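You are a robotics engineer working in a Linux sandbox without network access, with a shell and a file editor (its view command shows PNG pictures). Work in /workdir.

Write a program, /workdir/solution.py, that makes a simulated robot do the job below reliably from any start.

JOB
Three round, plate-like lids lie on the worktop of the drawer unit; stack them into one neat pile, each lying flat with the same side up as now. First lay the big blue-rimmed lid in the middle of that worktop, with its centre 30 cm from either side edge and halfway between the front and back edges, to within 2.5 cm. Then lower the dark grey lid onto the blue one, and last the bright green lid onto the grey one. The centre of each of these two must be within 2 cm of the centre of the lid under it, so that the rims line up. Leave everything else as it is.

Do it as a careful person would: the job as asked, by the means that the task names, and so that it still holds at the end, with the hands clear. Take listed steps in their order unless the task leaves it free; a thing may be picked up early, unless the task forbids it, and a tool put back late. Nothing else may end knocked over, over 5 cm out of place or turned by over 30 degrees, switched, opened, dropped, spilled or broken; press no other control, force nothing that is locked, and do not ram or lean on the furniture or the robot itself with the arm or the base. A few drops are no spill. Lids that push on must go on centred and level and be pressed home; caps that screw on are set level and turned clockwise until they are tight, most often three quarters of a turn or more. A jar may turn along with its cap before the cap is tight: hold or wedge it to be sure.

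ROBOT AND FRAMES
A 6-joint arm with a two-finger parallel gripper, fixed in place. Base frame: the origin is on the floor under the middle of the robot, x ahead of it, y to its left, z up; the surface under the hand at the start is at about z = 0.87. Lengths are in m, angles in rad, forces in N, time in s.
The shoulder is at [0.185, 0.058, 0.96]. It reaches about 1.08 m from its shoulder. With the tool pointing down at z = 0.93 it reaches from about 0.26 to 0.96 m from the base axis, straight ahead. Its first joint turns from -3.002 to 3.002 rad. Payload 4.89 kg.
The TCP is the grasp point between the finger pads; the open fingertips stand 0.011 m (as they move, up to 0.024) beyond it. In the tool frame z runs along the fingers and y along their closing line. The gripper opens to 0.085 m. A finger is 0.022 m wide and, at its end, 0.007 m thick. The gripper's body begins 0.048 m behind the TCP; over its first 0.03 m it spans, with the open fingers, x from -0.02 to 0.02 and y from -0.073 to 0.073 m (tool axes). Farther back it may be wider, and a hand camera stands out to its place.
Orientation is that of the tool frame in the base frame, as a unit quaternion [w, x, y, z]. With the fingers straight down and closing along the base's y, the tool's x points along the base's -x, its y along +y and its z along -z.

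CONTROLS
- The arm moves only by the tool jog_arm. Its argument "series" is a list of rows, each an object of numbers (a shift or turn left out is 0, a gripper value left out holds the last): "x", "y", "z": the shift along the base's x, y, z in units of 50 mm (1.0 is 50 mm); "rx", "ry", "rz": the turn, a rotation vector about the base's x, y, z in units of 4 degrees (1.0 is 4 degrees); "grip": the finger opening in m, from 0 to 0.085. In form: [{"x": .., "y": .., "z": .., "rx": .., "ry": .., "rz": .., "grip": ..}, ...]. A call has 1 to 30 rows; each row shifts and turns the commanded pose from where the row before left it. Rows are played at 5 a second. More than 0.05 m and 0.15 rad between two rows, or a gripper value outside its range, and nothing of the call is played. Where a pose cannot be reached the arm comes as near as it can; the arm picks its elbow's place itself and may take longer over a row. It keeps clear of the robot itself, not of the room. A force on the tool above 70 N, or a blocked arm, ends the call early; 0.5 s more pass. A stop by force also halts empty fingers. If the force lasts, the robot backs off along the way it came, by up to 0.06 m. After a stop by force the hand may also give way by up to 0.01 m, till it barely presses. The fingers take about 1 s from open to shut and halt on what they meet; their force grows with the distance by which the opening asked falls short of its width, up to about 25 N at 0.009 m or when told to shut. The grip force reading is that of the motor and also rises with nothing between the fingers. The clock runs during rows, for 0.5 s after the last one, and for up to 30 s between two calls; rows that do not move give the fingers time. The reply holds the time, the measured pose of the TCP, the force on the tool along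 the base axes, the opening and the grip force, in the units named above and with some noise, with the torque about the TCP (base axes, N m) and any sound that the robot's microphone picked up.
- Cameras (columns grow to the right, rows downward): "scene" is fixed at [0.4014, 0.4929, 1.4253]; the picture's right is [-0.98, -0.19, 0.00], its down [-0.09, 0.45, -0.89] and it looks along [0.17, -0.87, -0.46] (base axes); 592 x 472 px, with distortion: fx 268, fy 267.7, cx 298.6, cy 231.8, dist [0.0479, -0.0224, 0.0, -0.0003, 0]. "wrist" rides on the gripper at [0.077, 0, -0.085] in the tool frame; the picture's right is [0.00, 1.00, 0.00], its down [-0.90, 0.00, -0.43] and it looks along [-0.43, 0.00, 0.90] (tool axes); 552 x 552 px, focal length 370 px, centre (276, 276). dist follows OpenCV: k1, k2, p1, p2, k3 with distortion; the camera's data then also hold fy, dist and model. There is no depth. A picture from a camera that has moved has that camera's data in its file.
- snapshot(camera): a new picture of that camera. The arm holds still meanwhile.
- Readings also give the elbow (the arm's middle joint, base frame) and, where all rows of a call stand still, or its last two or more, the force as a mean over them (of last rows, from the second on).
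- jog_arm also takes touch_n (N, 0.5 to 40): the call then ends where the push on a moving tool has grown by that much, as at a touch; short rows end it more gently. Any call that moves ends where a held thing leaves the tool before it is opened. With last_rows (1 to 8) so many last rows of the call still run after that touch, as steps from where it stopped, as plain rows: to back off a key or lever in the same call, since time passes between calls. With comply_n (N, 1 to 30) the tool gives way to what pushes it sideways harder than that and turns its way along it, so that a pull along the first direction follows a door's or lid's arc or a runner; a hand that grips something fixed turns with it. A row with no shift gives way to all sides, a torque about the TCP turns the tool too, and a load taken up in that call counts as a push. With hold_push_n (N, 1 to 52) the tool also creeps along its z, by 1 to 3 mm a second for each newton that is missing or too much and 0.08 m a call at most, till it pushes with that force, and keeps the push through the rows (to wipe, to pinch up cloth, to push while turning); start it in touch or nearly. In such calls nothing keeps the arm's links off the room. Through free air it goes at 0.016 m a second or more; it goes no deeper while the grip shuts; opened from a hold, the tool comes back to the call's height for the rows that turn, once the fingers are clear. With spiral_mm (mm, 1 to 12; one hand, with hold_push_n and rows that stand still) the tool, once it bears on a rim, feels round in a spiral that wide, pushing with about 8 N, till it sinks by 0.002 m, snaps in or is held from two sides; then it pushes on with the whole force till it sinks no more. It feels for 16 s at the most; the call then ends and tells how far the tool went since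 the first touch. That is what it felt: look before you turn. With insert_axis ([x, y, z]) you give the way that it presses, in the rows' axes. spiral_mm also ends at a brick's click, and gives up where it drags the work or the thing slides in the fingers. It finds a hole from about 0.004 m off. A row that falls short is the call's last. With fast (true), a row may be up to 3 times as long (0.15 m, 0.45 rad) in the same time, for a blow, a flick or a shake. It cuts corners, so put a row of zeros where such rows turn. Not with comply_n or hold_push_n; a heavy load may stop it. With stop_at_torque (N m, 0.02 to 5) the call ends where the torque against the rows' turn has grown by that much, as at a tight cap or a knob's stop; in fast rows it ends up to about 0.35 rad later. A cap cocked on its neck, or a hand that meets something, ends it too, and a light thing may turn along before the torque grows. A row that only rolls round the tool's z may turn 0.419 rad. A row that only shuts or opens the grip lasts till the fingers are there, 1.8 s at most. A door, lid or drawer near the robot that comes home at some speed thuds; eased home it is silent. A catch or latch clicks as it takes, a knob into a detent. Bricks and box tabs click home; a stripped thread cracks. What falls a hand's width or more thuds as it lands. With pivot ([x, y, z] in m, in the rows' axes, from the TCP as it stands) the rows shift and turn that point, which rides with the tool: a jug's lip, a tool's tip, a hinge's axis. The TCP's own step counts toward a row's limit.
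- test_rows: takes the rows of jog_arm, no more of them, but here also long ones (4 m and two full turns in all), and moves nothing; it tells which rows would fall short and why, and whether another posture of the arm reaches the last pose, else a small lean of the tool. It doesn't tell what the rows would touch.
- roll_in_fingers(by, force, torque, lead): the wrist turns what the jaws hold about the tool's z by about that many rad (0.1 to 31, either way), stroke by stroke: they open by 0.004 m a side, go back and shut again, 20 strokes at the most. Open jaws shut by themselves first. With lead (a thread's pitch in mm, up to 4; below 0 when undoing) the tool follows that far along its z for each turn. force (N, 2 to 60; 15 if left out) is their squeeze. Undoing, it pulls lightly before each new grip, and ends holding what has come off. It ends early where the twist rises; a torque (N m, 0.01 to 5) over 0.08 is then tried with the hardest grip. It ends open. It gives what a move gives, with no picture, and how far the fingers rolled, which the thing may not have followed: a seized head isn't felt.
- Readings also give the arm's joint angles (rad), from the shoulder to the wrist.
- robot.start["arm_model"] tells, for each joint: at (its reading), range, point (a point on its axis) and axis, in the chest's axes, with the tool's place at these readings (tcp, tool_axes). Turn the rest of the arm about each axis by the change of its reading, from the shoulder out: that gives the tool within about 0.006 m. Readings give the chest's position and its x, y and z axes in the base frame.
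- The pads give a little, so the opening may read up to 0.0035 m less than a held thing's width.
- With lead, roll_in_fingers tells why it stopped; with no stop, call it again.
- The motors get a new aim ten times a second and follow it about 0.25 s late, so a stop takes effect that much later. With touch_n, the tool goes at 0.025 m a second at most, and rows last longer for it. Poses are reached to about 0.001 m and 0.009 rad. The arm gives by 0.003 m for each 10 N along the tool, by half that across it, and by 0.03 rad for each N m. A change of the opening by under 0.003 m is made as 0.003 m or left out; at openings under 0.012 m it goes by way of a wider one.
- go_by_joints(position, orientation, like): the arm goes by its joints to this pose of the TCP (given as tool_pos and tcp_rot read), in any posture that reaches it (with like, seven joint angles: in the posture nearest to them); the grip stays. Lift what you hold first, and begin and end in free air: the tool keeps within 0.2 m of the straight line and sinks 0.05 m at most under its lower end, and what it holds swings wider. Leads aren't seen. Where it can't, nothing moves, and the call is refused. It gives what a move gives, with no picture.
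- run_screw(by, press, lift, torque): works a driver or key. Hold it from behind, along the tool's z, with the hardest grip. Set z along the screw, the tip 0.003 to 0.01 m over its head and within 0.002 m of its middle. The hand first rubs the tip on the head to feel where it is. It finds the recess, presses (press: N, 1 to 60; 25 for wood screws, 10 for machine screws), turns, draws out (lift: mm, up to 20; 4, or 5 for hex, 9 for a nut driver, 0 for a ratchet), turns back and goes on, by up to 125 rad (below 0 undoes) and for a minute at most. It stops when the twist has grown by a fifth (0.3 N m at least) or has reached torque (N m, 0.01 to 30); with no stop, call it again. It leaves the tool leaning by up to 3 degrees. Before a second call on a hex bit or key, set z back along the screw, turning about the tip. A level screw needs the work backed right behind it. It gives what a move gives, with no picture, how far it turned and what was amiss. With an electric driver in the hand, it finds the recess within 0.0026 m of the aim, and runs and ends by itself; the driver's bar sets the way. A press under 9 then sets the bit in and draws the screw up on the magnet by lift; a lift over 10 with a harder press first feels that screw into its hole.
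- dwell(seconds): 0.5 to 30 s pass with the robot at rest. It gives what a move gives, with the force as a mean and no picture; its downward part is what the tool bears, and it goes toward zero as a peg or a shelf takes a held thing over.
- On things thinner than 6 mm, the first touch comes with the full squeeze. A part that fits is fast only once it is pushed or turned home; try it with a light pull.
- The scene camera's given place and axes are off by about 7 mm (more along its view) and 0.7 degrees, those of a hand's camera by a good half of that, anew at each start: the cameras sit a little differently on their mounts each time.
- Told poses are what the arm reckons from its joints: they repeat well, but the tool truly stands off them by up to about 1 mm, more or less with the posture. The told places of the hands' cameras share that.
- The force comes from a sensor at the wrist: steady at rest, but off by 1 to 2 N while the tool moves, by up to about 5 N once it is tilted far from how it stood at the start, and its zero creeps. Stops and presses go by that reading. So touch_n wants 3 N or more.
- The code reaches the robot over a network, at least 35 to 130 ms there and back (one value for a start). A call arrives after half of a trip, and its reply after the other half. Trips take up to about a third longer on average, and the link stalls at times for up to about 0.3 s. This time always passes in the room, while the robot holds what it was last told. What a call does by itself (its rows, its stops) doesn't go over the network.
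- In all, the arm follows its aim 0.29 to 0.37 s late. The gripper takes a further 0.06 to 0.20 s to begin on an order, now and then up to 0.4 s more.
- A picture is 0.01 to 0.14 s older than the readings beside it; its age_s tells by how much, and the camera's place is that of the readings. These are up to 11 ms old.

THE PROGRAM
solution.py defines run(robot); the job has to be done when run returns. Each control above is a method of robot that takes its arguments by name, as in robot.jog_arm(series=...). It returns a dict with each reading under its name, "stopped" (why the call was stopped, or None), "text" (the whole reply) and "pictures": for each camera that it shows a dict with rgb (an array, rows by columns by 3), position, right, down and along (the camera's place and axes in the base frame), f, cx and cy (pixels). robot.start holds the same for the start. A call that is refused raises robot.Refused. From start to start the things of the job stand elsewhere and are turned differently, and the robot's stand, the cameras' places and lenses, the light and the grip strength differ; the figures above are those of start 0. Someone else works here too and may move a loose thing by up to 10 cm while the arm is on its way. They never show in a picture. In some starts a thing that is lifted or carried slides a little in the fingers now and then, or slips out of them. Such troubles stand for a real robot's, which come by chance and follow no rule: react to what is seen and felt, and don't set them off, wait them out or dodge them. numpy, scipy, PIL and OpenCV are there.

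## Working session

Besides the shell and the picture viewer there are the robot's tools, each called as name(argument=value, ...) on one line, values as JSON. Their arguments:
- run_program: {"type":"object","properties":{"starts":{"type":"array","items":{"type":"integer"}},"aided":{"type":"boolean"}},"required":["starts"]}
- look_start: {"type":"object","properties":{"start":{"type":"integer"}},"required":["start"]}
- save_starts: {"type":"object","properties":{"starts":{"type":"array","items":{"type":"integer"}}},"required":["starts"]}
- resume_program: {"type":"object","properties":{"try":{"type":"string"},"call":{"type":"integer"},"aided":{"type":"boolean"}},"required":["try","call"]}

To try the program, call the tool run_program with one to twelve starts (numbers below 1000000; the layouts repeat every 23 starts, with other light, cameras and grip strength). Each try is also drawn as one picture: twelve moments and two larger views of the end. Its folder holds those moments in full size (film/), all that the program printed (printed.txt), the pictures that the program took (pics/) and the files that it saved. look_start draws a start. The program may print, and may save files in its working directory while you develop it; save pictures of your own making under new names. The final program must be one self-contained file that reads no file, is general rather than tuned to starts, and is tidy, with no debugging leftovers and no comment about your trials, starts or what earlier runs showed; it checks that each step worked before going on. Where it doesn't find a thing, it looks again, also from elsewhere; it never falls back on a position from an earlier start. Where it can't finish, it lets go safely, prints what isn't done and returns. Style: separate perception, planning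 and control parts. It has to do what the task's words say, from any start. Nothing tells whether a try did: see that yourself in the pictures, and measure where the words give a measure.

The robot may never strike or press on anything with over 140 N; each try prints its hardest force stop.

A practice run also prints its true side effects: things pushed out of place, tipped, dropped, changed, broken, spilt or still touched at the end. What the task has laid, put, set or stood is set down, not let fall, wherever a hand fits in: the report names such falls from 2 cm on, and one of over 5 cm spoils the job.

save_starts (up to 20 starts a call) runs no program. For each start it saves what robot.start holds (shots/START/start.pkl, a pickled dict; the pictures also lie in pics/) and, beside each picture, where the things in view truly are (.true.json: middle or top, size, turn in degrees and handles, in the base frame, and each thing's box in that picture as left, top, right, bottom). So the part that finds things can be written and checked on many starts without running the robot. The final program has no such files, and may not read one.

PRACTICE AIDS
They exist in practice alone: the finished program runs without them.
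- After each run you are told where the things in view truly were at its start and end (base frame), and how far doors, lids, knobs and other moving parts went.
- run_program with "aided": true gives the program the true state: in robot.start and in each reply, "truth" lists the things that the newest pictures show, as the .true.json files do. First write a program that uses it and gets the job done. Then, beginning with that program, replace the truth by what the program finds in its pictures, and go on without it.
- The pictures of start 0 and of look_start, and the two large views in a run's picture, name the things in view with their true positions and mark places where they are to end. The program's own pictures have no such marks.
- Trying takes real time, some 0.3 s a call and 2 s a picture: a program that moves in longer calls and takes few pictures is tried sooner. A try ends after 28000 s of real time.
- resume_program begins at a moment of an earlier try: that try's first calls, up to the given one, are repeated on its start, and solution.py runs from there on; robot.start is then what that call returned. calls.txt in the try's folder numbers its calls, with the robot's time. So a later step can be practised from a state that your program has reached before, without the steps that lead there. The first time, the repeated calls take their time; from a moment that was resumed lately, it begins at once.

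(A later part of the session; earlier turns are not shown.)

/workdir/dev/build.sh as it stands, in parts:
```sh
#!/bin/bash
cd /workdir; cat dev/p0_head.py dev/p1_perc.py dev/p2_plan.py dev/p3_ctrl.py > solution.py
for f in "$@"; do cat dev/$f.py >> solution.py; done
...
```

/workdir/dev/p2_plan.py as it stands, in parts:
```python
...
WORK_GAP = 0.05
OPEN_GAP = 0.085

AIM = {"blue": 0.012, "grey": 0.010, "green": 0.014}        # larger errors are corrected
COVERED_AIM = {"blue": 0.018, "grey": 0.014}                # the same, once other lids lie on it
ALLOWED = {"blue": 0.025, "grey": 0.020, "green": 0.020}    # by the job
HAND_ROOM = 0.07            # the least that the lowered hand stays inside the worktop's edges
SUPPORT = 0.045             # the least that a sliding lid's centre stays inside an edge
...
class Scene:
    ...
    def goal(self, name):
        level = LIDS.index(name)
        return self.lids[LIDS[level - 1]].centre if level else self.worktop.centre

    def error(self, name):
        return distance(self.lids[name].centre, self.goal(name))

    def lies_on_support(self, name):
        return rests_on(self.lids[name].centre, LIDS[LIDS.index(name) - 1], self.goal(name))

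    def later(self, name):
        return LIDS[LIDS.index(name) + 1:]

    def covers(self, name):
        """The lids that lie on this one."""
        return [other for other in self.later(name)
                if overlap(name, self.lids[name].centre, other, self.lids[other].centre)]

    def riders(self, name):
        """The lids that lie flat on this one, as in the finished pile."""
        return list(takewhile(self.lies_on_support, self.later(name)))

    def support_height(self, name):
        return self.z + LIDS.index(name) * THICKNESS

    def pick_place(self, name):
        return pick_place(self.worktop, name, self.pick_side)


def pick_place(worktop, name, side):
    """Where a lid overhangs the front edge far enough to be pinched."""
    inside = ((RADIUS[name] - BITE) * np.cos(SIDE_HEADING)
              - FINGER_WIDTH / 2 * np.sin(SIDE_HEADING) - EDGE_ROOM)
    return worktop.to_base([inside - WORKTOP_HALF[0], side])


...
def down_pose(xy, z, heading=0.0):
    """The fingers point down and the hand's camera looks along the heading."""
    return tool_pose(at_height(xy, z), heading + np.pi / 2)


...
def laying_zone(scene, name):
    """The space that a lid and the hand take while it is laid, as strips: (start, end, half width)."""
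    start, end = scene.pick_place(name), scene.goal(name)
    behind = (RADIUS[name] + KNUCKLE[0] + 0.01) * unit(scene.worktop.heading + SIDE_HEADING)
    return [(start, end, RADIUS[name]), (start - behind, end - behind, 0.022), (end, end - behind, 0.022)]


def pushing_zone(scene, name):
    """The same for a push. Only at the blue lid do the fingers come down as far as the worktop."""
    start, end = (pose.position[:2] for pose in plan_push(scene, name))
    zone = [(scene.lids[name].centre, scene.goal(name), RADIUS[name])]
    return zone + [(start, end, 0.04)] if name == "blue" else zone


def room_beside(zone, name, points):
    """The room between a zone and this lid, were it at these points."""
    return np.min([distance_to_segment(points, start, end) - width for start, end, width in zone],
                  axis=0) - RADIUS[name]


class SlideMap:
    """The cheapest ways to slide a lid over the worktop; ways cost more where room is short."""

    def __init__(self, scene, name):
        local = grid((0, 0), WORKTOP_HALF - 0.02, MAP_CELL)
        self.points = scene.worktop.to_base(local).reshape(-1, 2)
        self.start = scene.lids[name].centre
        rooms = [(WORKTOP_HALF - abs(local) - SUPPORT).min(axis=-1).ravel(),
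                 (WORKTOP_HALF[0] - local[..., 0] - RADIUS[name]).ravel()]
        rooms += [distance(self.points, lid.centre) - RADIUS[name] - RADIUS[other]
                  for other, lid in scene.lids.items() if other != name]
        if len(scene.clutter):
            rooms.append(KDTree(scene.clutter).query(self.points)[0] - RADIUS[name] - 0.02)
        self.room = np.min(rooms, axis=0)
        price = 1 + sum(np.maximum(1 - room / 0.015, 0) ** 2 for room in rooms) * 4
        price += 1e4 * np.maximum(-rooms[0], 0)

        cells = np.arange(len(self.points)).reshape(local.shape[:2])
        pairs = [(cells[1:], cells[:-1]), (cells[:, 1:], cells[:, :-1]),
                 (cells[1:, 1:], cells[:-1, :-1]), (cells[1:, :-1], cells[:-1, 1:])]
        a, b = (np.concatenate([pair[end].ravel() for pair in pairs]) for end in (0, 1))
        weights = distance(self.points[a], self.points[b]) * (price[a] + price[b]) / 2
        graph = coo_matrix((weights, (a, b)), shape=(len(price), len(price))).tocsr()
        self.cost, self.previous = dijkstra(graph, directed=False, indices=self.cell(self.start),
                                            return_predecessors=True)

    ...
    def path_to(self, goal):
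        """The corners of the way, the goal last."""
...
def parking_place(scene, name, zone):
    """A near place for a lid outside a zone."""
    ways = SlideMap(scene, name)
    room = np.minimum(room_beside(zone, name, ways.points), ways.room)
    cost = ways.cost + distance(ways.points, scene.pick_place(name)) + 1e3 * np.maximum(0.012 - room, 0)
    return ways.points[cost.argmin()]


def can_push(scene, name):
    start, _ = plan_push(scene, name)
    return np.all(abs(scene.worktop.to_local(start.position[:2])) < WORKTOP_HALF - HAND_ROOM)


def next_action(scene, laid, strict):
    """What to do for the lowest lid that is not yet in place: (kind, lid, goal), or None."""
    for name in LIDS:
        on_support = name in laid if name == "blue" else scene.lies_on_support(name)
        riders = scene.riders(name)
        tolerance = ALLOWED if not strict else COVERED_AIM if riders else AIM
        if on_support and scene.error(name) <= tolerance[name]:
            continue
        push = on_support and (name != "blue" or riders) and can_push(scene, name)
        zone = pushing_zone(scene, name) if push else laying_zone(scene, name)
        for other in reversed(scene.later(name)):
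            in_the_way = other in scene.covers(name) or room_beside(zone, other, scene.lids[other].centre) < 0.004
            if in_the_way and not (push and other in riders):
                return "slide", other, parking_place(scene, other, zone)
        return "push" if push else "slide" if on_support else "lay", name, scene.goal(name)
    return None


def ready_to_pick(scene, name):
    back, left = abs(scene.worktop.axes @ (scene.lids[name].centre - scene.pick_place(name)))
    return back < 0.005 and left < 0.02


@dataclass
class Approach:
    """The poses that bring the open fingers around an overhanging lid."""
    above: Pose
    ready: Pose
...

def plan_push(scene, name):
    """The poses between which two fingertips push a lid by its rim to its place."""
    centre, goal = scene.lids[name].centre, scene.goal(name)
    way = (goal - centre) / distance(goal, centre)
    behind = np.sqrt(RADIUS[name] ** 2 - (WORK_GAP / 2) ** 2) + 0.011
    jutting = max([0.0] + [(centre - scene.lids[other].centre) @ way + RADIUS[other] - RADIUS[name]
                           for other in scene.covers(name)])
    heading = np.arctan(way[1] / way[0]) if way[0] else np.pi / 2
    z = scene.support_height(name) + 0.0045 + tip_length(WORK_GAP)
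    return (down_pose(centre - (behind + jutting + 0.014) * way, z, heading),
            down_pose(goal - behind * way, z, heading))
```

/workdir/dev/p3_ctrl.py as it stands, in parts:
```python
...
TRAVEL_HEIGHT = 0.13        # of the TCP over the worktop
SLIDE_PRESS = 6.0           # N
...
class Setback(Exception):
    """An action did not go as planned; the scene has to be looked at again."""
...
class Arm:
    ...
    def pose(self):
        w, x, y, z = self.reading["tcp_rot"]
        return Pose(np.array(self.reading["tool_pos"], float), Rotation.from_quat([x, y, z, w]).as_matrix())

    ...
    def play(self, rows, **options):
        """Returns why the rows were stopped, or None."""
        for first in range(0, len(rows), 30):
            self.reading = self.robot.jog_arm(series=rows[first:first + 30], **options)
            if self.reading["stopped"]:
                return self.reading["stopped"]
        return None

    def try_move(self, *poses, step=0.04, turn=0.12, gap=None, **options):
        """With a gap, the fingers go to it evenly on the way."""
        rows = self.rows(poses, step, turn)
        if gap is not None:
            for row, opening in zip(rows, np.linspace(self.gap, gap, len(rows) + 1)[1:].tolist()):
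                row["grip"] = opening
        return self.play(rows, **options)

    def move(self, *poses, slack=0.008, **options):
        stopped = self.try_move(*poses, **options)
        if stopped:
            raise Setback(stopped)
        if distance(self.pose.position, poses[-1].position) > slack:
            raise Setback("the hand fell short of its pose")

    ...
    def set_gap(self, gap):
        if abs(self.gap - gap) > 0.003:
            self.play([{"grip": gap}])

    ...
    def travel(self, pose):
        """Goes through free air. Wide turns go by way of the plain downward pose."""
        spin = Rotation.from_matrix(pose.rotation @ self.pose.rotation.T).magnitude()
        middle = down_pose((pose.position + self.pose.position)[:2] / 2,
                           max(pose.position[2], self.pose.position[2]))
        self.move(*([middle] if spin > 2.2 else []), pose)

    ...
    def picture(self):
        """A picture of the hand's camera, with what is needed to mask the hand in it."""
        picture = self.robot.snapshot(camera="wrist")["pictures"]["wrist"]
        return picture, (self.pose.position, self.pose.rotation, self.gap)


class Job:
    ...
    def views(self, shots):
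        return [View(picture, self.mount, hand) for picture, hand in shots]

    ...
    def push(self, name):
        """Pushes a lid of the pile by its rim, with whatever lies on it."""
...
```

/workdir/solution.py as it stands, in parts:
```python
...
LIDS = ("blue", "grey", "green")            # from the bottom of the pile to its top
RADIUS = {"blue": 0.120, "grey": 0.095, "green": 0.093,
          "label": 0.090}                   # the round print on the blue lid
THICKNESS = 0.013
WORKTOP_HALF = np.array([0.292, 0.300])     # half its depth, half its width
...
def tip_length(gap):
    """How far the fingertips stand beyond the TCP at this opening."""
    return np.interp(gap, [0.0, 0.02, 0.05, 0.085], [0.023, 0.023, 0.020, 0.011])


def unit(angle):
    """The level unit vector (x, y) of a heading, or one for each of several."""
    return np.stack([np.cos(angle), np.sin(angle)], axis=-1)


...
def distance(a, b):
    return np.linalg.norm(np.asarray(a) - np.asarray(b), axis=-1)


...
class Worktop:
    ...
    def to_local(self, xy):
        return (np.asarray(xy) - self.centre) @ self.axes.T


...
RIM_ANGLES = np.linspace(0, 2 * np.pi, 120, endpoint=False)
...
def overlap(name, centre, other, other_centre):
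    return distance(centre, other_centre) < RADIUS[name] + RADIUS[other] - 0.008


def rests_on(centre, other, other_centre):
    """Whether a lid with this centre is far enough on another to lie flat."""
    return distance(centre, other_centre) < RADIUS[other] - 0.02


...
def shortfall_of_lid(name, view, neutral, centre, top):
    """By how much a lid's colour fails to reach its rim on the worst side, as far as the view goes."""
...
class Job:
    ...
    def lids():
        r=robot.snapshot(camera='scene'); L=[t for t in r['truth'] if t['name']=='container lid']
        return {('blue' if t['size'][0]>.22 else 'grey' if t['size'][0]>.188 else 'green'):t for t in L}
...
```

```bash
cd /workdir && cat dev/p3_ctrl.py; cat dev/e8.py; cat dev/lose.py; cat dev/deep.py
```

```text
# ======================================================================================
# Control
# ======================================================================================

TRAVEL_HEIGHT = 0.13        # of the TCP over the worktop
SLIDE_PRESS = 6.0           # N
MAX_ACTIONS = 45
MAX_PUSHES = 8              # after that the job's own tolerances will do
MAX_REGRIPS = 3             # of one lid, for a deep bite alone
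MAX_SETBACKS = 6            # in a row


class Setback(Exception):
    """An action did not go as planned; the scene has to be looked at again."""


class GiveUp(Exception):
    """The job cannot be finished."""


class Arm:
    """Straight moves in absolute poses on top of the robot's relative rows."""

    def __init__(self, robot):
        self.robot = robot
        self.reading = robot.start

    @property
    def pose(self):
        w, x, y, z = self.reading["tcp_rot"]
        return Pose(np.array(self.reading["tool_pos"], float), Rotation.from_quat([x, y, z, w]).as_matrix())

    @property
    def gap(self):
        return self.reading["finger_gap"]

    def rows(self, poses, step, turn):
        rows, last = [], self.pose
        for pose in poses:
            shift = pose.position - last.position
            spin = Rotation.from_matrix(pose.rotation @ last.rotation.T).as_rotvec()
            count = int(np.ceil(max(np.linalg.norm(shift) / step, np.linalg.norm(spin) / turn, 1)))
            values = np.concatenate([shift / 0.05, np.degrees(spin) / 4]) / count
            rows += [dict(zip(("x", "y", "z", "rx", "ry", "rz"), values.tolist())) for _ in range(count)]
            last = pose
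        return rows

    def play(self, rows, **options):
        """Returns why the rows were stopped, or None."""
        for first in range(0, len(rows), 30):
            self.reading = self.robot.jog_arm(series=rows[first:first + 30], **options)
            if self.reading["stopped"]:
                return self.reading["stopped"]
        return None

    def try_move(self, *poses, step=0.04, turn=0.12, gap=None, **options):
        """With a gap, the fingers go to it evenly on the way."""
        rows = self.rows(poses, step, turn)
        if gap is not None:
            for row, opening in zip(rows, np.linspace(self.gap, gap, len(rows) + 1)[1:].tolist()):
                row["grip"] = opening
        return self.play(rows, **options)

    def move(self, *poses, slack=0.008, **options):
        stopped = self.try_move(*poses, **options)
        if stopped:
            raise Setback(stopped)
        if distance(self.pose.position, poses[-1].position) > slack:
            raise Setback("the hand fell short of its pose")

    def can_reach(self, *poses):
        return "fall short" not in self.robot.test_rows(series=self.rows(poses, 1.0, 1.0))["text"]

    def set_gap(self, gap):
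        if abs(self.gap - gap) > 0.003:
            self.play([{"grip": gap}])

    def rise_to(self, z):
        """Leaving a lid that was pressed can stop a move, so there is a second go."""
        raised = Pose(at_height(self.pose.position[:2], z), self.pose.rotation)
        if self.pose.position[2] < z - 0.005 and self.try_move(raised):
            self.move(raised)

    def travel(self, pose):
        """Goes through free air. Wide turns go by way of the plain downward pose."""
        spin = Rotation.from_matrix(pose.rotation @ self.pose.rotation.T).magnitude()
        middle = down_pose((pose.position + self.pose.position)[:2] / 2,
                           max(pose.position[2], self.pose.position[2]))
        self.move(*([middle] if spin > 2.2 else []), pose)

    def holds_lid(self):
        return abs(self.gap - THICKNESS) < 0.005

    def picture(self):
        """A picture of the hand's camera, with what is needed to mask the hand in it."""
        picture = self.robot.snapshot(camera="wrist")["pictures"]["wrist"]
        return picture, (self.pose.position, self.pose.rotation, self.gap)


class Job:
    def __init__(self, robot):
        self.robot = robot
        self.arm = Arm(robot)
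        self.z = WORKTOP_HEIGHT
        self.mount = np.zeros(6)
        self.neutral = None
        self.worktop = None
        self.pick_side = None
        self.scene = None
        self.laid = set()
        self.grips = dict.fromkeys(LIDS, 0)
        self.pushes = 0

    # ---------------------------------------------------------------- looking

    def views(self, shots):
        return [View(picture, self.mount, hand) for picture, hand in shots]

    def shoot_from(self, poses):
        self.clear_hand()
        self.arm.set_gap(OPEN_GAP)
        shots = []
        for pose in poses:
            if self.arm.can_reach(pose):
                self.arm.travel(pose)
                shots.append(self.arm.picture())
        return shots

    def places_to_look(self):
        """Guesses at the worktop: from the scene camera, then from a search with the hand's."""
        def guesses(views):
            lids = find_lids(views, neutral_colour(views), np.array([0.3, 0.0]), 0.9, self.z) if views else {}
            for lid in sorted(lids.values(), key=lambda lid: -lid.share):
                yield guess_worktop(views, lid.centre, self.z)

        yield from guesses([View(self.robot.start["pictures"]["scene"])])
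        yield from guesses(self.views(self.shoot_from(search_poses(self.z))))

    def locate_worktop(self):
        for guess in self.places_to_look():
            for _ in range(2):
                shots = self.shoot_from(survey_poses(guess, self.z, thorough=True)[::-1])
                if not shots:
                    break
                self.neutral = neutral_colour(self.views(shots))
                aimed_at, guess = guess, guess_worktop(self.views(shots), guess.centre, self.z)
                if distance(aimed_at.centre, guess.centre) < 0.06 and self.calibrate(shots, guess):
                    self.worktop = find_worktop(self.views(shots), guess.centre, self.z)
                if self.worktop is not None:
                    return
        raise GiveUp("the worktop with the lids was not found")

    def calibrate(self, shots, worktop):
        """Works out from the lids' outlines how the hand's camera truly sits."""
        for _ in range(2):
            views = self.views(shots)
            lids = find_lids(views, self.neutral, worktop.centre, 0.33, self.z)
            if not lids:
                return False
            self.mount = calibrate_mount(views, self.neutral, lids)
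        return True

    def survey(self):
        """Finds all three lids; looks from more sides while one is missing."""
        shots = []
        shifted = Worktop(self.worktop.to_base([-0.10, 0.0]), self.worktop.heading)
        for poses in (survey_poses(self.worktop, self.z, False), survey_poses(shifted, self.z, True)):
            shots += self.shoot_from(poses)
            views = self.views(shots)
            lids = find_lids(views, self.neutral, self.worktop.centre, 0.33, self.z) if views else {}
            if ("grey" not in lids and len(lids) == 2 and lids["green"].foot > self.z + 1.5 * THICKNESS):
                lids["grey"] = find_covered_grey(views, self.neutral, lids["blue"], lids["green"])
            if len(lids) == len(LIDS):
                clutter = find_clutter(views, self.neutral, self.worktop, lids, self.z)
                self.scene = Scene(self.worktop, self.z, lids, clutter, self.pick_side)
                return
        self.scene = None
        missing = " and the ".join(name for name in LIDS if name not in lids)
        raise GiveUp(f"the {missing} lid cannot be seen on the worktop")

    def confirm(self, name):
        """Looks at a lid from close by and goes on only if it still lies where it did."""
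        lid = self.scene.lids[name]
        self.arm.travel(down_pose(lid.centre, self.z + TRAVEL_HEIGHT + 0.02, self.worktop.heading))
        seen = fit_lid(name, self.views([self.arm.picture()]), self.neutral, lid.centre, lid.foot)
        if seen.share < PARTIAL_SHARE or distance(seen.centre, lid.centre) > 0.015:
            raise Setback(f"the {name} lid is not where it was")
        self.scene.lids[name] = seen

    def check_hold(self, name, last):
        if not self.arm.holds_lid():
            raise Setback(f"the {name} lid is not in the fingers")
        view, = self.views([self.arm.picture()])
        return measure_hold(name, view, self.neutral, self.arm.pose.position, self.arm.pose.rotation, last)

    # ---------------------------------------------------------------- acting

    def clear_hand(self):
        self.arm.rise_to(self.z + TRAVEL_HEIGHT)

    def slide(self, name, goal):
        """Presses two fingertips on the lid's middle and draws it over the worktop."""
        arm, heading, tip = self.arm, self.worktop.heading, tip_length(WORK_GAP)
        lid = self.scene.lids[name]
        arm.set_gap(WORK_GAP)
        arm.move(down_pose(lid.centre, lid.foot + THICKNESS + tip + 0.015, heading), step=0.025)
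        if not arm.try_move(down_pose(lid.centre, self.z + tip + 0.004, heading), step=0.002, touch_n=4):
            raise Setback(f"the fingers did not meet the {name} lid")
        touch = arm.pose.position
        foot = touch[2] - tip - THICKNESS
        if not self.laid and abs(foot - self.z) < 0.005:
            self.z = foot

        view, = self.views([arm.picture()])
        if shortfall_of_lid(name, view, self.neutral, lid.centre, foot + THICKNESS) > 0.012:
            raise Setback(f"the {name} lid is not centred under the fingers")
        path = SlideMap(self.scene, name).path_to(goal)
        arm.play([{}] * 3, hold_push_n=SLIDE_PRESS)
        z = arm.pose.position[2]
        arm.move(*(down_pose(corner, z, heading) for corner in path),
                 step=0.01 if foot < self.z + 0.004 else 0.004, slack=0.04, hold_push_n=SLIDE_PRESS)

    def push(self, name):
        """Pushes a lid of the pile by its rim, with whatever lies on it."""
        arm = self.arm
        start, end = plan_push(self.scene, name)
        arm.set_gap(WORK_GAP)
        arm.travel(start.shifted(0.10 * UP))
        arm.move(start.shifted(0.04 * UP))
        arm.move(start, step=0.005, touch_n=4)
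        arm.move(end, step=0.003, touch_n=8)
        arm.move(end.shifted(0.012 * (start.position - end.position) / distance(start.position, end.position)),
                 step=0.006)

    def lay(self, name):
        """Pinches the overhanging lid, carries it low to its place and sets it down."""
        arm = self.arm
        approach = plan_approach(self.worktop, self.z, name, self.scene.lids[name].centre)
        stops = plan_carry(self.scene, name)
        hold, passed = self.pinch(name, approach), []
        self.grips[name] += 1
        try:
            for stop in stops:
                here = carry_pose(self.scene, name, hold, *passed[-1]) if passed else approach.lifted
                arm.move(here, carry_pose(self.scene, name, hold, *stop), step=0.012, turn=0.03)
                passed.append(stop)
                hold = self.check_hold(name, hold)
            if bite(name, hold) > MAX_BITE and self.grips[name] <= MAX_REGRIPS:
                raise Setback(f"the {name} lid has slid too deep into the fingers")
            self.release(name, stops[-1][0])
        except Setback:
            self.take_back(approach, [carry_pose(self.scene, name, hold, *stop) for stop in reversed(passed)])
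            raise
        self.laid.add(name)

    def pinch(self, name, approach):
        arm, planned = self.arm, Hold(tcp_to_centre(name), 0.0, DROOP)
        arm.set_gap(WORK_GAP)
        arm.travel(approach.above)
        try:
            arm.move(approach.ready, step=0.02)
            arm.move(approach.grasp, step=0.005, touch_n=5)
            arm.set_gap(0.0)
            hold = self.check_hold(name, planned)
            if hold.ahead - planned.ahead > 0.012 or abs(hold.aside) > 0.025:
                raise Setback(f"the fingers have only the edge of the {name} lid")
        except Setback:
            self.let_go_at_edge(approach)
            raise
        return Hold(hold.ahead, hold.aside, DROOP)

    def release(self, name, centre):
        """With the far edge down, opens the fingers slowly and lets the near edge down on the lower one."""
        arm, touched_down = self.arm, self.arm.pose
        lowered, withdrawn = plan_release(self.scene, name, centre)
        arm.play([{"grip": gap} for gap in (0.018, 0.024, 0.030, RELEASE_GAP, RELEASE_GAP)])
        arm.try_move(lowered, step=0.005, turn=0.06, gap=WORK_GAP)
        arm.try_move(withdrawn, step=0.003)
        picture, hand = arm.picture()
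        if lies_on_finger(name, View(picture, self.mount), self.neutral, *hand):
            arm.move(lowered, step=0.005)
            arm.move(touched_down, step=0.005, turn=0.06, gap=RELEASE_GAP)
            arm.set_gap(0.0)
            raise Setback(f"the {name} lid did not come off the finger")

    def take_back(self, approach, way):
        """Lays a lid that is still held back on the worktop's edge; else only draws the hand away."""
        arm = self.arm
        if arm.holds_lid():
            arm.try_move(*way, approach.lifted, approach.grasp, step=0.008, turn=0.03)
        if distance(arm.pose.position, approach.grasp.position) < 0.01:
            self.let_go_at_edge(approach)
        else:
            arm.try_move(arm.pose.shifted(-0.03 * arm.pose.rotation[:, 2]), step=0.01)

    def let_go_at_edge(self, approach):
        self.arm.set_gap(WORK_GAP)
        self.arm.try_move(approach.ready, step=0.01)
        self.arm.try_move(approach.above, step=0.02)

    # ---------------------------------------------------------------- the job

    def choose_pick_side(self):
        """The first place on the front edge that the level hand reaches with room to spare."""
        for side in PICK_SIDES:
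            plans = [plan_approach(self.worktop, self.z, name, pick_place(self.worktop, name, side + 0.025))
                     for name in LIDS]
            if all(self.arm.can_reach(plan.above, plan.ready, plan.grasp, plan.grasp.shifted(0.07 * UP))
                   for plan in plans):
                return side
        raise GiveUp("the hand cannot reach the worktop's front edge from the side")

    def act(self, kind, name, goal):
        if kind != "push":
            self.confirm(name)
        if kind == "lay" and not ready_to_pick(self.scene, name):
            kind, goal = "slide", self.scene.pick_place(name)
        print(f"{kind} the {name} lid")
        if kind == "push":
            self.pushes += 1
            self.push(name)
        elif kind == "slide":
            self.slide(name, goal)
        else:
            self.lay(name)

    def work(self):
        self.locate_worktop()
        self.pick_side = self.choose_pick_side()
        setbacks = 0
        for actions_left in range(MAX_ACTIONS, -1, -1):
            try:
                self.survey()
                action = next_action(self.scene, self.laid, strict=self.pushes < MAX_PUSHES)
                if action is None:
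                    return
                if not actions_left or setbacks >= MAX_SETBACKS:
                    break
                self.act(*action)
                setbacks = 0
            except Setback as setback:
                print(f"setback: {setback}")
                setbacks += 1
        raise GiveUp("too many setbacks")

    def report(self):
        for name in LIDS:
            if self.scene is None:
                print(f"the {name} lid is not known to be in place")
            else:
                error = self.scene.error(name)
                verdict = "in place" if error <= ALLOWED[name] else "NOT in place"
                print(f"the {name} lid is {verdict}, {1000 * error:.0f} mm from its aim")


def run(robot):
    job = Job(robot)
    try:
        job.work()
    except (GiveUp, Setback, robot.Refused) as reason:
        print(f"not done: {reason}")
    try:
        job.clear_hand()
    except (Setback, robot.Refused) as reason:
        print(f"the hand is not clear: {reason}")
    job.report()

# ---- experiment
def run(robot):
    arm=Arm(robot)
    def lids():
        r=robot.snapshot(camera='scene'); L=[t for t in r['truth'] if t['name']=='container lid']
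        return {('blue' if t['size'][0]>.22 else 'grey' if t['size'][0]>.188 else 'green'):t for t in L}
    def show(tag):
        print(tag,arm.pose.position,arm.reading['ft_force'],_truth(arm.reading))
    L=[t for t in arm.reading['truth'] if t['name']=='container lid']; print([(t['centre'],t['size'],t['tilt']) for t in L])
    top=max(L,key=lambda t:t['tilt']); low=max(L,key=lambda t:t['size'][0]); R=.094
    c=np.array(top['centre'][:2]); out=c-low['centre'][:2]; d=np.linalg.norm(out); out/=d
    heading=np.arctan(out[1]/out[0]); gap=GAP; tip=tip_length(gap)
    p=c+OUT*out
    arm.set_gap(gap); arm.travel(down_pose(p,.87+.10,heading)); arm.move(down_pose(p,.87+.045+tip,heading),step=.02)
    arm.try_move(down_pose(p,.87+.004+tip,heading),step=.002,touch_n=4); show('touch')
    arm.play([{}]*3,hold_push_n=PRESS); show('press')
    n=4
    for k in range(1,n+1):
        q=p+out*(.12+R+.015-d)*k/n
        arm.try_move(down_pose(q,arm.pose.position[2],heading),step=.004,hold_push_n=PRESS); show(k)
    arm.rise_to(1.0); show('end')
GAP,OUT,PRESS=0.03,0.068,4.0

# ---- test: each lid is lost once, at a share of the way
_pc=plan_carry
_state={}
def plan_carry(scene,name):
    st=_pc(scene,name)
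    if name not in _state:
        k=int(abs(scene.lids['green'].centre[0])*1000+len(name)*7+LIDS.index(name))%4
        sh=LOSE[name][k]; a,b=scene.lids[name].centre,st[2][0]
        _state[name]=sh
        st=([st[0]] if sh>.15 else [])+[(a+sh*(b-a),CARRY_CLEARANCE)]
        _state['n']=len(st)+1
        print('lose',name,sh)
    return st
LOSE={'blue':[.1,.5,.3,1.],'grey':[.3,.5,.7,.85],'green':[.35,.55,.75,.9]}
_ch2=Job.check_hold
def _lose(self,name,last):
    if _state.get('n'):
        _state['n']-=1
        if not _state['n']:
            self.arm.play([{'grip':.02}]); self.arm.try_move(self.arm.pose.shifted(-.06*self.arm.pose.rotation[:,2]),step=.1,fast=True); self.arm.set_gap(0.0)
    return _ch2(self,name,last)
Job.check_hold=_lose

# ---- test: first grip of each lid is 15 mm too deep and is released anyway
MAX_REGRIPS=0
_act=Job.act
def _a(self,kind,name,goal):
    global BITE
    BITE=0.042 if self.grips[name]==0 else 0.026
    _act(self,kind,name,goal)
Job.act=_a
```

```bash
cd /workdir && cp -r dev dev_bak2 && cat dev/dbg.py dev/verbose.py dev/t3.py dev/off.py && python3 - <<'E'
import re
p='dev/p2_plan.py'; s=open(p).read()

s=s.replace('''OPEN_GAP = 0.085

AIM = {"blue": 0.012, "grey": 0.010, "green": 0.014}        # larger errors are corrected
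COVERED_AIM = {"blue": 0.018, "grey": 0.014}                # the same, once other lids lie on it
ALLOWED = {"blue": 0.025, "grey": 0.020, "green": 0.020}    # by the job
''','''PULL_GAP = 0.03
OPEN_GAP = 0.085
PULL_POINT = 0.06           # from a lid's centre: pressed there, it does not drag the lid under it

AIM = {"blue": 0.012, "grey": 0.010, "green": 0.014}        # larger errors are corrected
COVERED_AIM = {"blue": 0.018, "grey": 0.014}                # the same, once other lids lie on it
LAST_AIM = {"blue": 0.021, "grey": 0.017, "green": 0.017}   # the same, where pushes have not helped
ALLOWED = {"blue": 0.025, "grey": 0.020, "green": 0.020}    # by the job
SEATED = {"grey": 0.045, "green": 0.030}                    # a lid farther off is laid anew
MAX_PUSHES = 3              # and so is one that this many pushes have not brought to its place
''')

s=s.replace('''    def lies_on_support(self, name):
        return rests_on(self.lids[name].centre, LIDS[LIDS.index(name) - 1], self.goal(name))

    def later(self, name):
        return LIDS[LIDS.index(name) + 1:]

    def covers(self, name):
        """The lids that lie on this one."""
        return [other for other in self.later(name)
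                if overlap(name, self.lids[name].centre, other, self.lids[other].centre)]

    def riders(self, name):
        """The lids that lie flat on this one, as in the finished pile."""
        return list(takewhile(self.lies_on_support, self.later(name)))
''','''    def is_seated(self, name):
        return self.error(name) < SEATED[name]

    def later(self, name):
        return LIDS[LIDS.index(name) + 1:]

    def covers(self, name):
        """The lids that lie on this one."""
        return [other for other in self.later(name)
                if overlap(name, self.lids[name].centre, other, self.lids[other].centre)]

    def under(self, name):
        return [other for other in LIDS if name in self.covers(other)]

    def riders(self, name):
        """The lids that are seated on this one, as in the finished pile."""
        return list(takewhile(self.is_seated, self.later(name)))
''')

s=s.replace('''def pushing_zone(scene, name):
    """The same for a push. Only at the blue lid do the fingers come down as far as the worktop."""
    start, end = (pose.position[:2] for pose in plan_push(scene, name))
    zone = [(scene.lids[name].centre, scene.goal(name), RADIUS[name])]
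    return zone + [(start, end, 0.04)] if name == "blue" else zone
''','''def sliding_zone(scene, name):
    return [(scene.lids[name].centre, scene.goal(name), RADIUS[name])]


def pushing_zone(scene, name):
    """Only at the blue lid do the pushing fingers come down as far as the worktop."""
    start, end = (pose.position[:2] for pose in plan_push(scene, name))
    return sliding_zone(scene, name) + ([(start, end, 0.04)] if name == "blue" else [])
''')

s=s.replace('''class SlideMap:
''','''def room_to_edges(scene, points):
    return (WORKTOP_HALF - abs(scene.worktop.to_local(points))).min(axis=-1)


def rooms_around(scene, name, points):
    """For a lid at these points: the room to the edges, the wall, the other lids and the clutter."""
    rooms = [room_to_edges(scene, points) - SUPPORT,
             WORKTOP_HALF[0] - scene.worktop.to_local(points)[:, 0] - RADIUS[name]]
    rooms += [distance(points, lid.centre) - RADIUS[name] - RADIUS[other]
              for other, lid in scene.lids.items() if other != name]
    if len(scene.clutter):
        rooms.append(KDTree(scene.clutter).query(points)[0] - RADIUS[name] - 0.02)
    return rooms


class SlideMap:
''')
s=s.replace('''        rooms = [(WORKTOP_HALF - abs(local) - SUPPORT).min(axis=-1).ravel(),
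                 (WORKTOP_HALF[0] - local[..., 0] - RADIUS[name]).ravel()]
        rooms += [distance(self.points, lid.centre) - RADIUS[name] - RADIUS[other]
                  for other, lid in scene.lids.items() if other != name]
        if len(scene.clutter):
            rooms.append(KDTree(scene.clutter).query(self.points)[0] - RADIUS[name] - 0.02)
''','''        rooms = rooms_around(scene, name, self.points)
''')

a=s.index('def can_push(scene'); b=s.index('def ready_to_pick')
s=s[:a]+'''def can_push(scene, name):
    start, _ = plan_push(scene, name)
    return room_to_edges(scene, start.position[:2]) > HAND_ROOM


def next_action(scene, laid, pushes):
    """What to do for the lowest lid that is not yet in place: (kind, lid, goal), or None."""
    for name in LIDS:
        seated = name in laid if name == "blue" else scene.is_seated(name)
        riders = scene.riders(name)
        tolerance = LAST_AIM if pushes[name] >= MAX_PUSHES - 1 else COVERED_AIM if riders else AIM
        if seated and scene.error(name) <= tolerance[name]:
            continue
        if seated and (name != "blue" or riders) and pushes[name] < MAX_PUSHES and can_push(scene, name):
            kind, zone, stay = "push", pushing_zone(scene, name), riders
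        elif seated and name == "blue":
            kind, zone, stay = "slide", sliding_zone(scene, name), []
        else:
            kind, zone, stay = "lay", laying_zone(scene, name), []

        for other in reversed(scene.later(name)):
            if other in stay:
                continue
            if scene.under(other):
                return "pull", other, None
            if room_beside(zone, other, scene.lids[other].centre) < 0.004:
                return "slide", other, parking_place(scene, other, zone)
        return "pull" if kind == "lay" and scene.under(name) else kind, name, scene.goal(name)
    return None


'''+s[b:]

s=s.replace('''def plan_push(scene, name):
''','''def heading_along(way):
    """Of the two headings along a line, the one that points away from the robot."""
    return (np.arctan2(way[1], way[0]) + np.pi / 2) % np.pi - np.pi / 2


def plan_pull(scene, name):
    """The points between which the fingers draw a lid off those under it, by a short and free way."""
    centre, ways = scene.lids[name].centre, unit(RIM_ANGLES)
    lengths = np.zeros(len(ways))
    for other in scene.under(name):
        offset = centre - scene.lids[other].centre
        apart = RADIUS[name] + RADIUS[other] + 0.015
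        lengths = np.maximum(lengths, np.sqrt((ways @ offset) ** 2 - offset @ offset + apart ** 2) - ways @ offset)
    ends = centre + lengths[:, None] * ways
    rooms = rooms_around(scene, name, ends) + [room_to_edges(scene, ends + PULL_POINT * ways) - 0.02]
    best = np.argmin(lengths + 0.1 * distance(ends, scene.pick_place(name))
                     + 10 * sum(np.maximum(0.005 - room, 0) for room in rooms))
    return centre + PULL_POINT * ways[best], ends[best] + PULL_POINT * ways[best]


def plan_push(scene, name):
''')
s=s.replace('''    heading = np.arctan(way[1] / way[0]) if way[0] else np.pi / 2
    z = scene.support_height(name) + 0.0045 + tip_length(WORK_GAP)
    return (down_pose(centre - (behind + jutting + 0.014) * way, z, heading),
            down_pose(goal - behind * way, z, heading))''','''    z = scene.support_height(name) + 0.0045 + tip_length(WORK_GAP)
    return (down_pose(centre - (behind + jutting + 0.014) * way, z, heading_along(way)),
            down_pose(goal - behind * way, z, heading_along(way)))''')
open(p,'w').write(s)

p='dev/p3_ctrl.py'; s=open(p).read()
s=s.replace('''SLIDE_PRESS = 6.0           # N
MAX_ACTIONS = 45
MAX_PUSHES = 8              # after that the job's own tolerances will do
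''','''SLIDE_PRESS = 6.0           # N
PULL_PRESS = 4.0            # N
MAX_ACTIONS = 45
''')
s=s.replace("        self.pushes = 0\n","        self.pushes = dict.fromkeys(LIDS, 0)\n")
a=s.index('    def slide(self, name, goal):'); b=s.index('    def push(self, name):')
s=s[:a]+'''    def touch(self, name, point, heading, gap):
        """Lowers two fingertips onto a lid; returns the height of its underside there."""
        arm, tip = self.arm, tip_length(gap)
        arm.set_gap(gap)
        arm.move(down_pose(point, self.scene.lids[name].foot + THICKNESS + tip + 0.02, heading), step=0.025)
        if not arm.try_move(down_pose(point, self.z + tip + 0.004, heading), step=0.002, touch_n=4):
            raise Setback(f"the fingers did not meet the {name} lid")
        return arm.pose.position[2] - tip - THICKNESS

    def draw(self, path, heading, press, step):
        """Keeps the fingertips pressed down while they follow a path."""
        self.arm.play([{}] * 3, hold_push_n=press)
        z = self.arm.pose.position[2]
        self.arm.move(*(down_pose(corner, z, heading) for corner in path), step=step, slack=0.04, hold_push_n=press)

    def slide(self, name, goal):
        """Presses on the lid's middle and draws it over the worktop."""
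        centre = self.scene.lids[name].centre
        foot = self.touch(name, centre, self.worktop.heading, WORK_GAP)
        if not self.laid and abs(foot - self.z) < 0.005:
            self.z = foot
        view, = self.views([self.arm.picture()])
        if shortfall_of_lid(name, view, self.neutral, centre, foot + THICKNESS) > 0.012:
            raise Setback(f"the {name} lid is not centred under the fingers")
        self.draw(SlideMap(self.scene, name).path_to(goal), self.worktop.heading, SLIDE_PRESS, step=0.01)

    def pull(self, name):
        """Presses near the lid's rim and draws it off the lids under it."""
        start, end = plan_pull(self.scene, name)
        heading = heading_along(end - start)
        self.arm.travel(down_pose(start, self.z + TRAVEL_HEIGHT, heading))
        self.touch(name, start, heading, PULL_GAP)
        self.draw([end], heading, PULL_PRESS, step=0.004)

'''+s[b:]
s=s.replace('''        if kind == "push":
            self.pushes += 1
            self.push(name)
        elif kind == "slide":
''','''        self.pushes[name] = self.pushes[name] + 1 if kind == "push" else 0
        if kind == "push":
            self.push(name)
        elif kind == "pull":
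            self.pull(name)
        elif kind == "slide":
''')
s=s.replace("next_action(self.scene, self.laid, strict=self.pushes < MAX_PUSHES)","next_action(self.scene, self.laid, self.pushes)")
open(p,'w').write(s)
E
dev/build.sh dbg lose verbose; grep -n "lies_on_support\|MAX_PUSHES" solution.py
```

```text
# ---- debugging wrapper
np.set_printoptions(precision=3,suppress=True,linewidth=200)
def _truth(r):
    L=[t for t in r.get('truth',[]) if t['name']=='container lid']
    return ' '.join(f"{t['centre']}t{t.get('tilt')}" for t in L)
_play=Arm.play
def _p(self,rows,**o):
    s=_play(self,rows,**o); r=self.reading
    if VERBOSE or (s and 'touch_n' not in o): print('   .',r['t'],self.pose.position,r['finger_gap'],r['ft_force'],(s or '')[:120],_truth(r))
    return s
Arm.play=_p
_survey=Job.survey
def _s(self):
    _survey(self)
    print('  survey t',self.arm.reading['t'],'z %.4f'%self.z,*[f"{n}{l.centre}L{(l.foot-self.z)/THICKNESS:.0f}s{l.share:.2f}" for n,l in self.scene.lids.items()],'clutter',len(self.scene.clutter),self.scene.clutter.mean(axis=0) if len(self.scene.clutter) else '', _truth(self.arm.reading))
Job.survey=_s
_lw=Job.locate_worktop
def _l(self):
    _lw(self); print('  worktop',self.worktop.centre,round(self.worktop.heading,4),'mount',self.mount,'t',self.arm.reading['t'])
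Job.locate_worktop=_l
_fl=fit_lid
_cf=Job.confirm
def _c(self,name):
    _cf(self,name); s=self.scene.lids[name]; print('  confirm',s.centre,round(s.share,2))
Job.confirm=_c
VERBOSE=False
_cp=Job.choose_pick_side
def _cps(self):
    s=_cp(self); print('  pick side',s); return s
Job.choose_pick_side=_cps
_ch=Job.check_hold
def _chh(self,name,last):
    m=_ch(self,name,last); T=[(t['centre'],t['tilt']) for t in self.arm.reading.get('truth',[]) if t['name']=='container lid']
    tcp,tool=self.arm.pose.position,self.arm.pose.rotation; tr=''
    if T:
        c,t=min(T,key=lambda c:distance(c[0],tcp+tool[:,2]*tcp_to_centre(name))); loc=(np.array(c)-tcp)@tool
        tr='true %.0f %.0f %.1f'%(1000*(np.hypot(loc[1],loc[2])-tcp_to_centre(name)),1000*loc[0],np.degrees(np.arctan2(-loc[1],loc[2])))
    print('  hold',name,self.arm.reading['t'],'est %.0f %.0f %.1f'%(1000*(m.ahead-tcp_to_centre(name)),1000*m.aside,np.degrees(m.droop)),tr)
    return m
Job.check_hold=_chh
_lof=lies_on_finger
def lies_on_finger(name, view, neutral, tcp, tool, gap):
    r=_lof(name, view, neutral, tcp, tool, gap)
    import pickle,os; k=len([f for f in os.listdir('.') if f.startswith('fin')]); pickle.dump((name,view.picture,view.position,view.axes,neutral,tcp,tool,gap),open(f'fin{k}.pkl','wb'))
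    print('  on finger',k,name,r); return r
VERBOSE=True
_run=run
def run(robot):
    import sys,io
    out=sys.stdout; f=open('log.txt','w'); sys.stdout=f
    try: _run(robot)
    finally:
        sys.stdout=out; f.close()
        L=[l.strip() for l in open('log.txt') if not l.startswith(' ')]
        print(' | '.join(l.replace(' lid','').replace(' from its aim','').replace('the ','').replace(' is in place,','')[:90] for l in L))
exec(open('/workdir/dev/off.py').read())
import time,os,pickle
def load(run):
    f=f'/workdir/runs/{run}/holds.pkl'
    if os.path.exists(f): return pickle.load(open(f,'rb'))
    job=setup(run); out=[]
    calls=[(int(l.split()[0]),float(l.split()[1]),l.split()[3]) for l in open(f'/workdir/runs/{run}/calls.txt') if l[0].isdigit()]
    for l in open(f'/workdir/runs/{run}/log.txt'):
        w=l.split()
        if l.startswith('  hold') and 'true' in w:
            n=next(p for p,(c,t,k) in zip(numbers(run)[1:],[c for c in calls if c[2]=='snapshot']) if t>=float(w[2])-.01)
            b=.031 if run[:3]<'020' else .026
            if run[:3]=='020' and sum(o[1]==w[1] for o in out)<6: b=.042
            out.append((n,w[1],RADIUS[w[1]]-b+.023+float(w[8])/1000,float(w[9])/1000,float(w[10]),job.mount,job.neutral,b))
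    pickle.dump(out,open(f,'wb')); return out
ims=[];E={n:[] for n in LIDS}
for run in sorted(os.path.basename(p) for a in sys.argv[1:] for p in glob.glob(f'/workdir/runs/{a}*')):
    for n,name,ah,asd,dr,mount,neutral,b in load(run):
        s=shot(run,n,0.0125); tcp,tool,_=s[1]; v=View(s[0],mount)
        m=measure_hold(name,v,neutral,tcp,tool,Hold(RADIUS[name]-b+.023,0,DROOP))
        e=(1000*(m.ahead-ah),1000*(m.aside-asd),np.degrees(m.droop)-dr); E[name].append(e)
        if abs(e[0])>5 or abs(e[1])>6 or abs(e[2])>3.5:
            print(run,n,name,'err %.0f %.0f %.1f'%e,'true droop',dr)
            im=(255*(s[0]['rgb']/255)**.6).astype(np.uint8); lk=np.repeat((likeness(name,cv2.GaussianBlur(v.rgb,(0,0),1.5),neutral)*200).astype(np.uint8)[...,None],3,2).copy()
            x,z=(RADIUS[name]*unit(RIM_ANGLES)+[m.aside,m.ahead]).T; px=v.to_pixels(tcp+np.column_stack([x,0*x,z])@(tool@Rotation.from_rotvec([m.droop,0,0]).as_matrix()).T)
            for r in (px[:,1].min(),px[:,1].max()): cv2.line(lk,(0,int(r)),(552,int(r)),(255,0,0),1)
            ims.append((abs(e[0])+abs(e[2]),np.hstack([im[:,220:330],lk[:,220:330]])))
for n in LIDS: print(n,len(E[n]),np.mean(E[n],axis=0).round(1),np.std(E[n],axis=0).round(1),np.abs(E[n]).max(axis=0).round(1))
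if ims: Image.fromarray(np.hstack([i for _,i in sorted(ims,key=lambda t:-t[0])[:7]])).save('/tmp/m.png')
import json,glob,re,sys,numpy as np
from PIL import Image
src=''.join(open(f'/workdir/dev/{p}.py').read() for p in ('p0_head','p1_perc','p2_plan','p3_ctrl'))
exec(compile(src,'sol','exec'))
np.set_printoptions(precision=4,suppress=True,linewidth=200)
_s=json.load(open('/workdir/start0/pics/000_wrist.json'))
_R0=Rotation.from_quat([0.0,1.0,-0.001,0.0]).as_matrix(); _p0=np.array([0.3394,-0.2856,1.129])
_C0=np.column_stack([_s[k] for k in ('right','down','along')]); _TC=_R0.T@_C0; _tc=_R0.T@(np.array(_s['position'])-_p0)
def shot(run,n,gap=0.085):
    j=json.load(open(f'/workdir/runs/{run}/pics/{n:03d}_wrist.json'))
    j['rgb']=np.array(Image.open(f'/workdir/runs/{run}/pics/{n:03d}_wrist.png').convert('RGB'))
    C=np.column_stack([j[k] for k in ('right','down','along')]); R=C@_TC.T
    return j,(np.array(j['position'])-R@_tc,R,gap)
def numbers(run): return sorted(int(f.split('/')[-1].split('_')[0]) for f in glob.glob(f'/workdir/runs/{run}/pics/*_wrist.png'))
def setup(run):
    class R: start=None
    job=Job(R); ns=[n for n in numbers(run) if n>0][:5]
    shots=[shot(run,n) for n in ns]
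    job.neutral=neutral_colour(job.views(shots))
    c=np.mean([h[0][:2] for _,h in shots[:3]],axis=0)
    g=guess_worktop(job.views(shots),c,job.z); job.calibrate(shots,g); job.worktop=find_worktop(job.views(shots),g.centre,job.z)
    return job
510:MAX_PUSHES = 3              # and so is one that this many pushes have not brought to its place
694:        tolerance = LAST_AIM if pushes[name] >= MAX_PUSHES - 1 else COVERED_AIM if riders else AIM
697:        if seated and (name != "blue" or riders) and pushes[name] < MAX_PUSHES and can_push(scene, name):
```

run_program(starts=[0,3,8,11,16], aided=true)

```text
start 0: the program ran to its end; ended at 547 s after 355 calls; force stops 0; side effects: none; picture: runs/028_start0/film.png
truly, at the start (base frame, m): container lid middle [0.483, -0.27, 0.876], turned 90.0 degrees; supply unit worktop top [0.598, -0.43, 0.87], turned -90.0 degrees; container lid middle [0.453, -0.61, 0.876], turned 90.0 degrees; container lid middle [0.773, -0.22, 0.876], turned 90.0 degrees
truly, at the end (base frame, m): container lid middle [0.607, -0.43, 0.876], turned 88.0 degrees; supply unit worktop top [0.598, -0.43, 0.87], turned -90.0 degrees; container lid middle [0.606, -0.436, 0.889], turned 88.0 degrees; container lid middle [0.614, -0.427, 0.902], turned 96.0 degrees; top supply unit drawer middle [0.532, -0.43, 0.744], slid to 0.0 (shut 0.0, open 0.445); empty roll core middle [0.863, -0.69, 0.898], turned 90.0 degrees
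truly, parts that move: top supply unit drawer slides from 0 (shut) to 445 (open) mm: 0 at the start, 0 to 0 on the way, 0 at the end; cardboard box left flap turns from -90 (shut) to 60 (open) degrees: 7 at the start, 7 to 7 on the way, 7 at the end; second supply unit drawer slides from 0 (shut) to 445 (open) mm: 0 at the start, 0 to 0 on the way, 0 at the end; third supply unit drawer slides from 0 (shut) to 445 (open) mm: 0 at the start, 0 to 0 on the way, 0 at the end
slide grey | slide blue | lay blue | lose blue 1.0 | slide grey | lay grey | lose grey 0.3 | slide grey | lay grey | slide green | lay green | lose green 0.75 | pull green | slide green | slide green | lay green | push green | blue 10 mm | grey 4 mm | green 9 mm

start 3: the program ran to its end; ended at 535 s after 352 calls; force stops 0; side effects: none; picture: runs/028_start3/film.png
truly, at the start (base frame, m): container lid middle [0.406, -0.27, 0.876], turned 90.0 degrees; supply unit worktop top [0.598, -0.43, 0.87], turned -90.0 degrees; container lid middle [0.376, -0.61, 0.876], turned 90.0 degrees; container lid middle [0.696, -0.22, 0.876], turned 90.0 degrees
truly, at the end (base frame, m): container lid middle [0.598, -0.427, 0.876], turned 91.0 degrees; supply unit worktop top [0.598, -0.43, 0.87], turned -90.0 degrees; container lid middle [0.602, -0.425, 0.889], turned 85.0 degrees; container lid middle [0.605, -0.424, 0.902], turned 100.0 degrees; top supply unit drawer middle [0.532, -0.43, 0.744], slid to 0.0 (shut 0.0, open 0.445); empty roll core middle [0.786, -0.69, 0.898], turned 90.0 degrees
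truly, parts that move: top supply unit drawer slides from 0 (shut) to 445 (open) mm: 0 at the start, 0 to 0 on the way, 0 at the end; second supply unit drawer slides from 0 (shut) to 445 (open) mm: 0 at the start, 0 to 0 on the way, 0 at the end; third supply unit drawer slides from 0 (shut) to 445 (open) mm: 0 at the start, 0 to 0 on the way, 0 at the end
slide grey | slide blue | lay blue | lose blue 0.1 | slide blue | slide grey | lay grey | lose grey 0.5 | pull grey | slide grey | lay grey | slide green | lay green | lose green 0.55 | pull green | slide green | lay green | blue 3 mm | grey 6 mm | green 1 mm

start 8: the program ran to its end; ended at 504 s after 343 calls; force stops 0; side effects: none; picture: runs/028_start8/film.png
truly, at the start (base frame, m): container lid middle [0.415, -0.27, 0.876], turned 90.0 degrees; supply unit worktop top [0.598, -0.43, 0.87], turned -90.0 degrees; container lid middle [0.385, -0.61, 0.876], turned 90.0 degrees; container lid middle [0.705, -0.22, 0.876], turned 90.0 degrees; top supply unit drawer middle [0.532, -0.43, 0.744], slid to 0.0 (shut 0.0, open 0.445)
truly, at the end (base frame, m): container lid middle [0.603, -0.423, 0.876], turned 88.0 degrees; supply unit worktop top [0.598, -0.43, 0.87], turned -90.0 degrees; container lid middle [0.609, -0.422, 0.889], turned 94.0 degrees; container lid middle [0.613, -0.421, 0.902], turned 95.0 degrees; top supply unit drawer middle [0.532, -0.43, 0.744], slid to 0.0 (shut 0.0, open 0.445); empty roll core middle [0.795, -0.69, 0.898], turned 90.0 degrees
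truly, parts that move: top supply unit drawer slides from 0 (shut) to 445 (open) mm: 0 at the start, 0 to 0 on the way, 0 at the end; second supply unit drawer slides from 0 (shut) to 445 (open) mm: 0 at the start, 0 to 0 on the way, 0 at the end; cardboard box left flap turns from -90 (shut) to 60 (open) degrees: 7 at the start, 7 to 7 on the way, 7 at the end; third supply unit drawer slides from 0 (shut) to 445 (open) mm: 0 at the start, 0 to 0 on the way, 0 at the end
slide grey | slide blue | lay blue | lose blue 0.5 | slide blue | slide grey | lay grey | lose grey 0.7 | pull grey | slide grey | lay grey | slide green | lay green | lose green 0.35 | setback: green did not come off finger | slide green | lay green | blue 8 mm | grey 6 mm | green 3 mm

start 11: the program ran to its end; ended at 553 s after 374 calls; force stops 0; side effects: none; picture: runs/028_start11/film.png
truly, at the start (base frame, m): container lid middle [0.443, -0.27, 0.876], turned 90.0 degrees; supply unit worktop top [0.598, -0.43, 0.87], turned -90.0 degrees; container lid middle [0.413, -0.61, 0.876], turned 90.0 degrees; container lid middle [0.733, -0.22, 0.876], turned 90.0 degrees
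truly, at the end (base frame, m): container lid middle [0.597, -0.427, 0.876], turned 91.0 degrees; supply unit worktop top [0.598, -0.43, 0.87], turned -90.0 degrees; container lid middle [0.601, -0.424, 0.889], turned 97.0 degrees; container lid middle [0.603, -0.423, 0.902], turned 102.0 degrees; top supply unit drawer middle [0.532, -0.43, 0.744], slid to 0.0 (shut 0.0, open 0.445); empty roll core middle [0.823, -0.69, 0.898], turned 90.0 degrees
truly, parts that move: top supply unit drawer slides from 0 (shut) to 445 (open) mm: 0 at the start, 0 to 0 on the way, 0 at the end; second supply unit drawer slides from 0 (shut) to 445 (open) mm: 0 at the start, 0 to 0 on the way, 0 at the end; cardboard box left flap turns from -90 (shut) to 60 (open) degrees: 7 at the start, 7 to 7 on the way, 7 at the end; third supply unit drawer slides from 0 (shut) to 445 (open) mm: 0 at the start, 0 to 0 on the way, 0 at the end
slide grey | slide blue | lay blue | lose blue 0.5 | slide blue | slide grey | lay grey | lose grey 0.7 | pull grey | slide grey | slide grey | lay grey | slide green | lay green | lose green 0.55 | pull green | slide green | lay green | blue 4 mm | grey 6 mm | green 0 mm

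start 16: the program ran to its end; ended at 373 s after 248 calls; force stops 0; side effects: none; picture: runs/028_start16/film.png
truly, at the start (base frame, m): container lid middle [0.46, -0.27, 0.876], turned 90.0 degrees; supply unit worktop top [0.648, -0.43, 0.87], turned -90.0 degrees; container lid middle [0.43, -0.61, 0.876], turned 90.0 degrees; container lid middle [0.75, -0.22, 0.876], turned 90.0 degrees
truly, at the end (base frame, m): container lid middle [0.65, -0.431, 0.876], turned 90.0 degrees; supply unit worktop top [0.648, -0.43, 0.87], turned -90.0 degrees; container lid middle [0.657, -0.438, 0.889], turned 88.0 degrees; container lid middle [0.645, -0.435, 0.902], turned 89.0 degrees; top supply unit drawer middle [0.582, -0.43, 0.744], slid to 0.0 (shut 0.0, open 0.445); empty roll core middle [0.84, -0.69, 0.898], turned 90.0 degrees
truly, parts that move: top supply unit drawer slides from 0 (shut) to 445 (open) mm: 0 at the start, 0 to 0 on the way, 0 at the end; second supply unit drawer slides from 0 (shut) to 445 (open) mm: 0 at the start, 0 to 0 on the way, 0 at the end; cardboard box left flap turns from -90 (shut) to 60 (open) degrees: 7 at the start, 7 to 7 on the way, 7 at the end; third supply unit drawer slides from 0 (shut) to 445 (open) mm: 0 at the start, 0 to 0 on the way, 0 at the end
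slide grey | slide blue | lay blue | lose blue 0.3 | slide blue | slide grey | lay grey | lose grey 0.85 | push grey | slide green | lay green | lose green 0.9 | push green | blue 2 mm | grey 8 mm | green 12 mm
```

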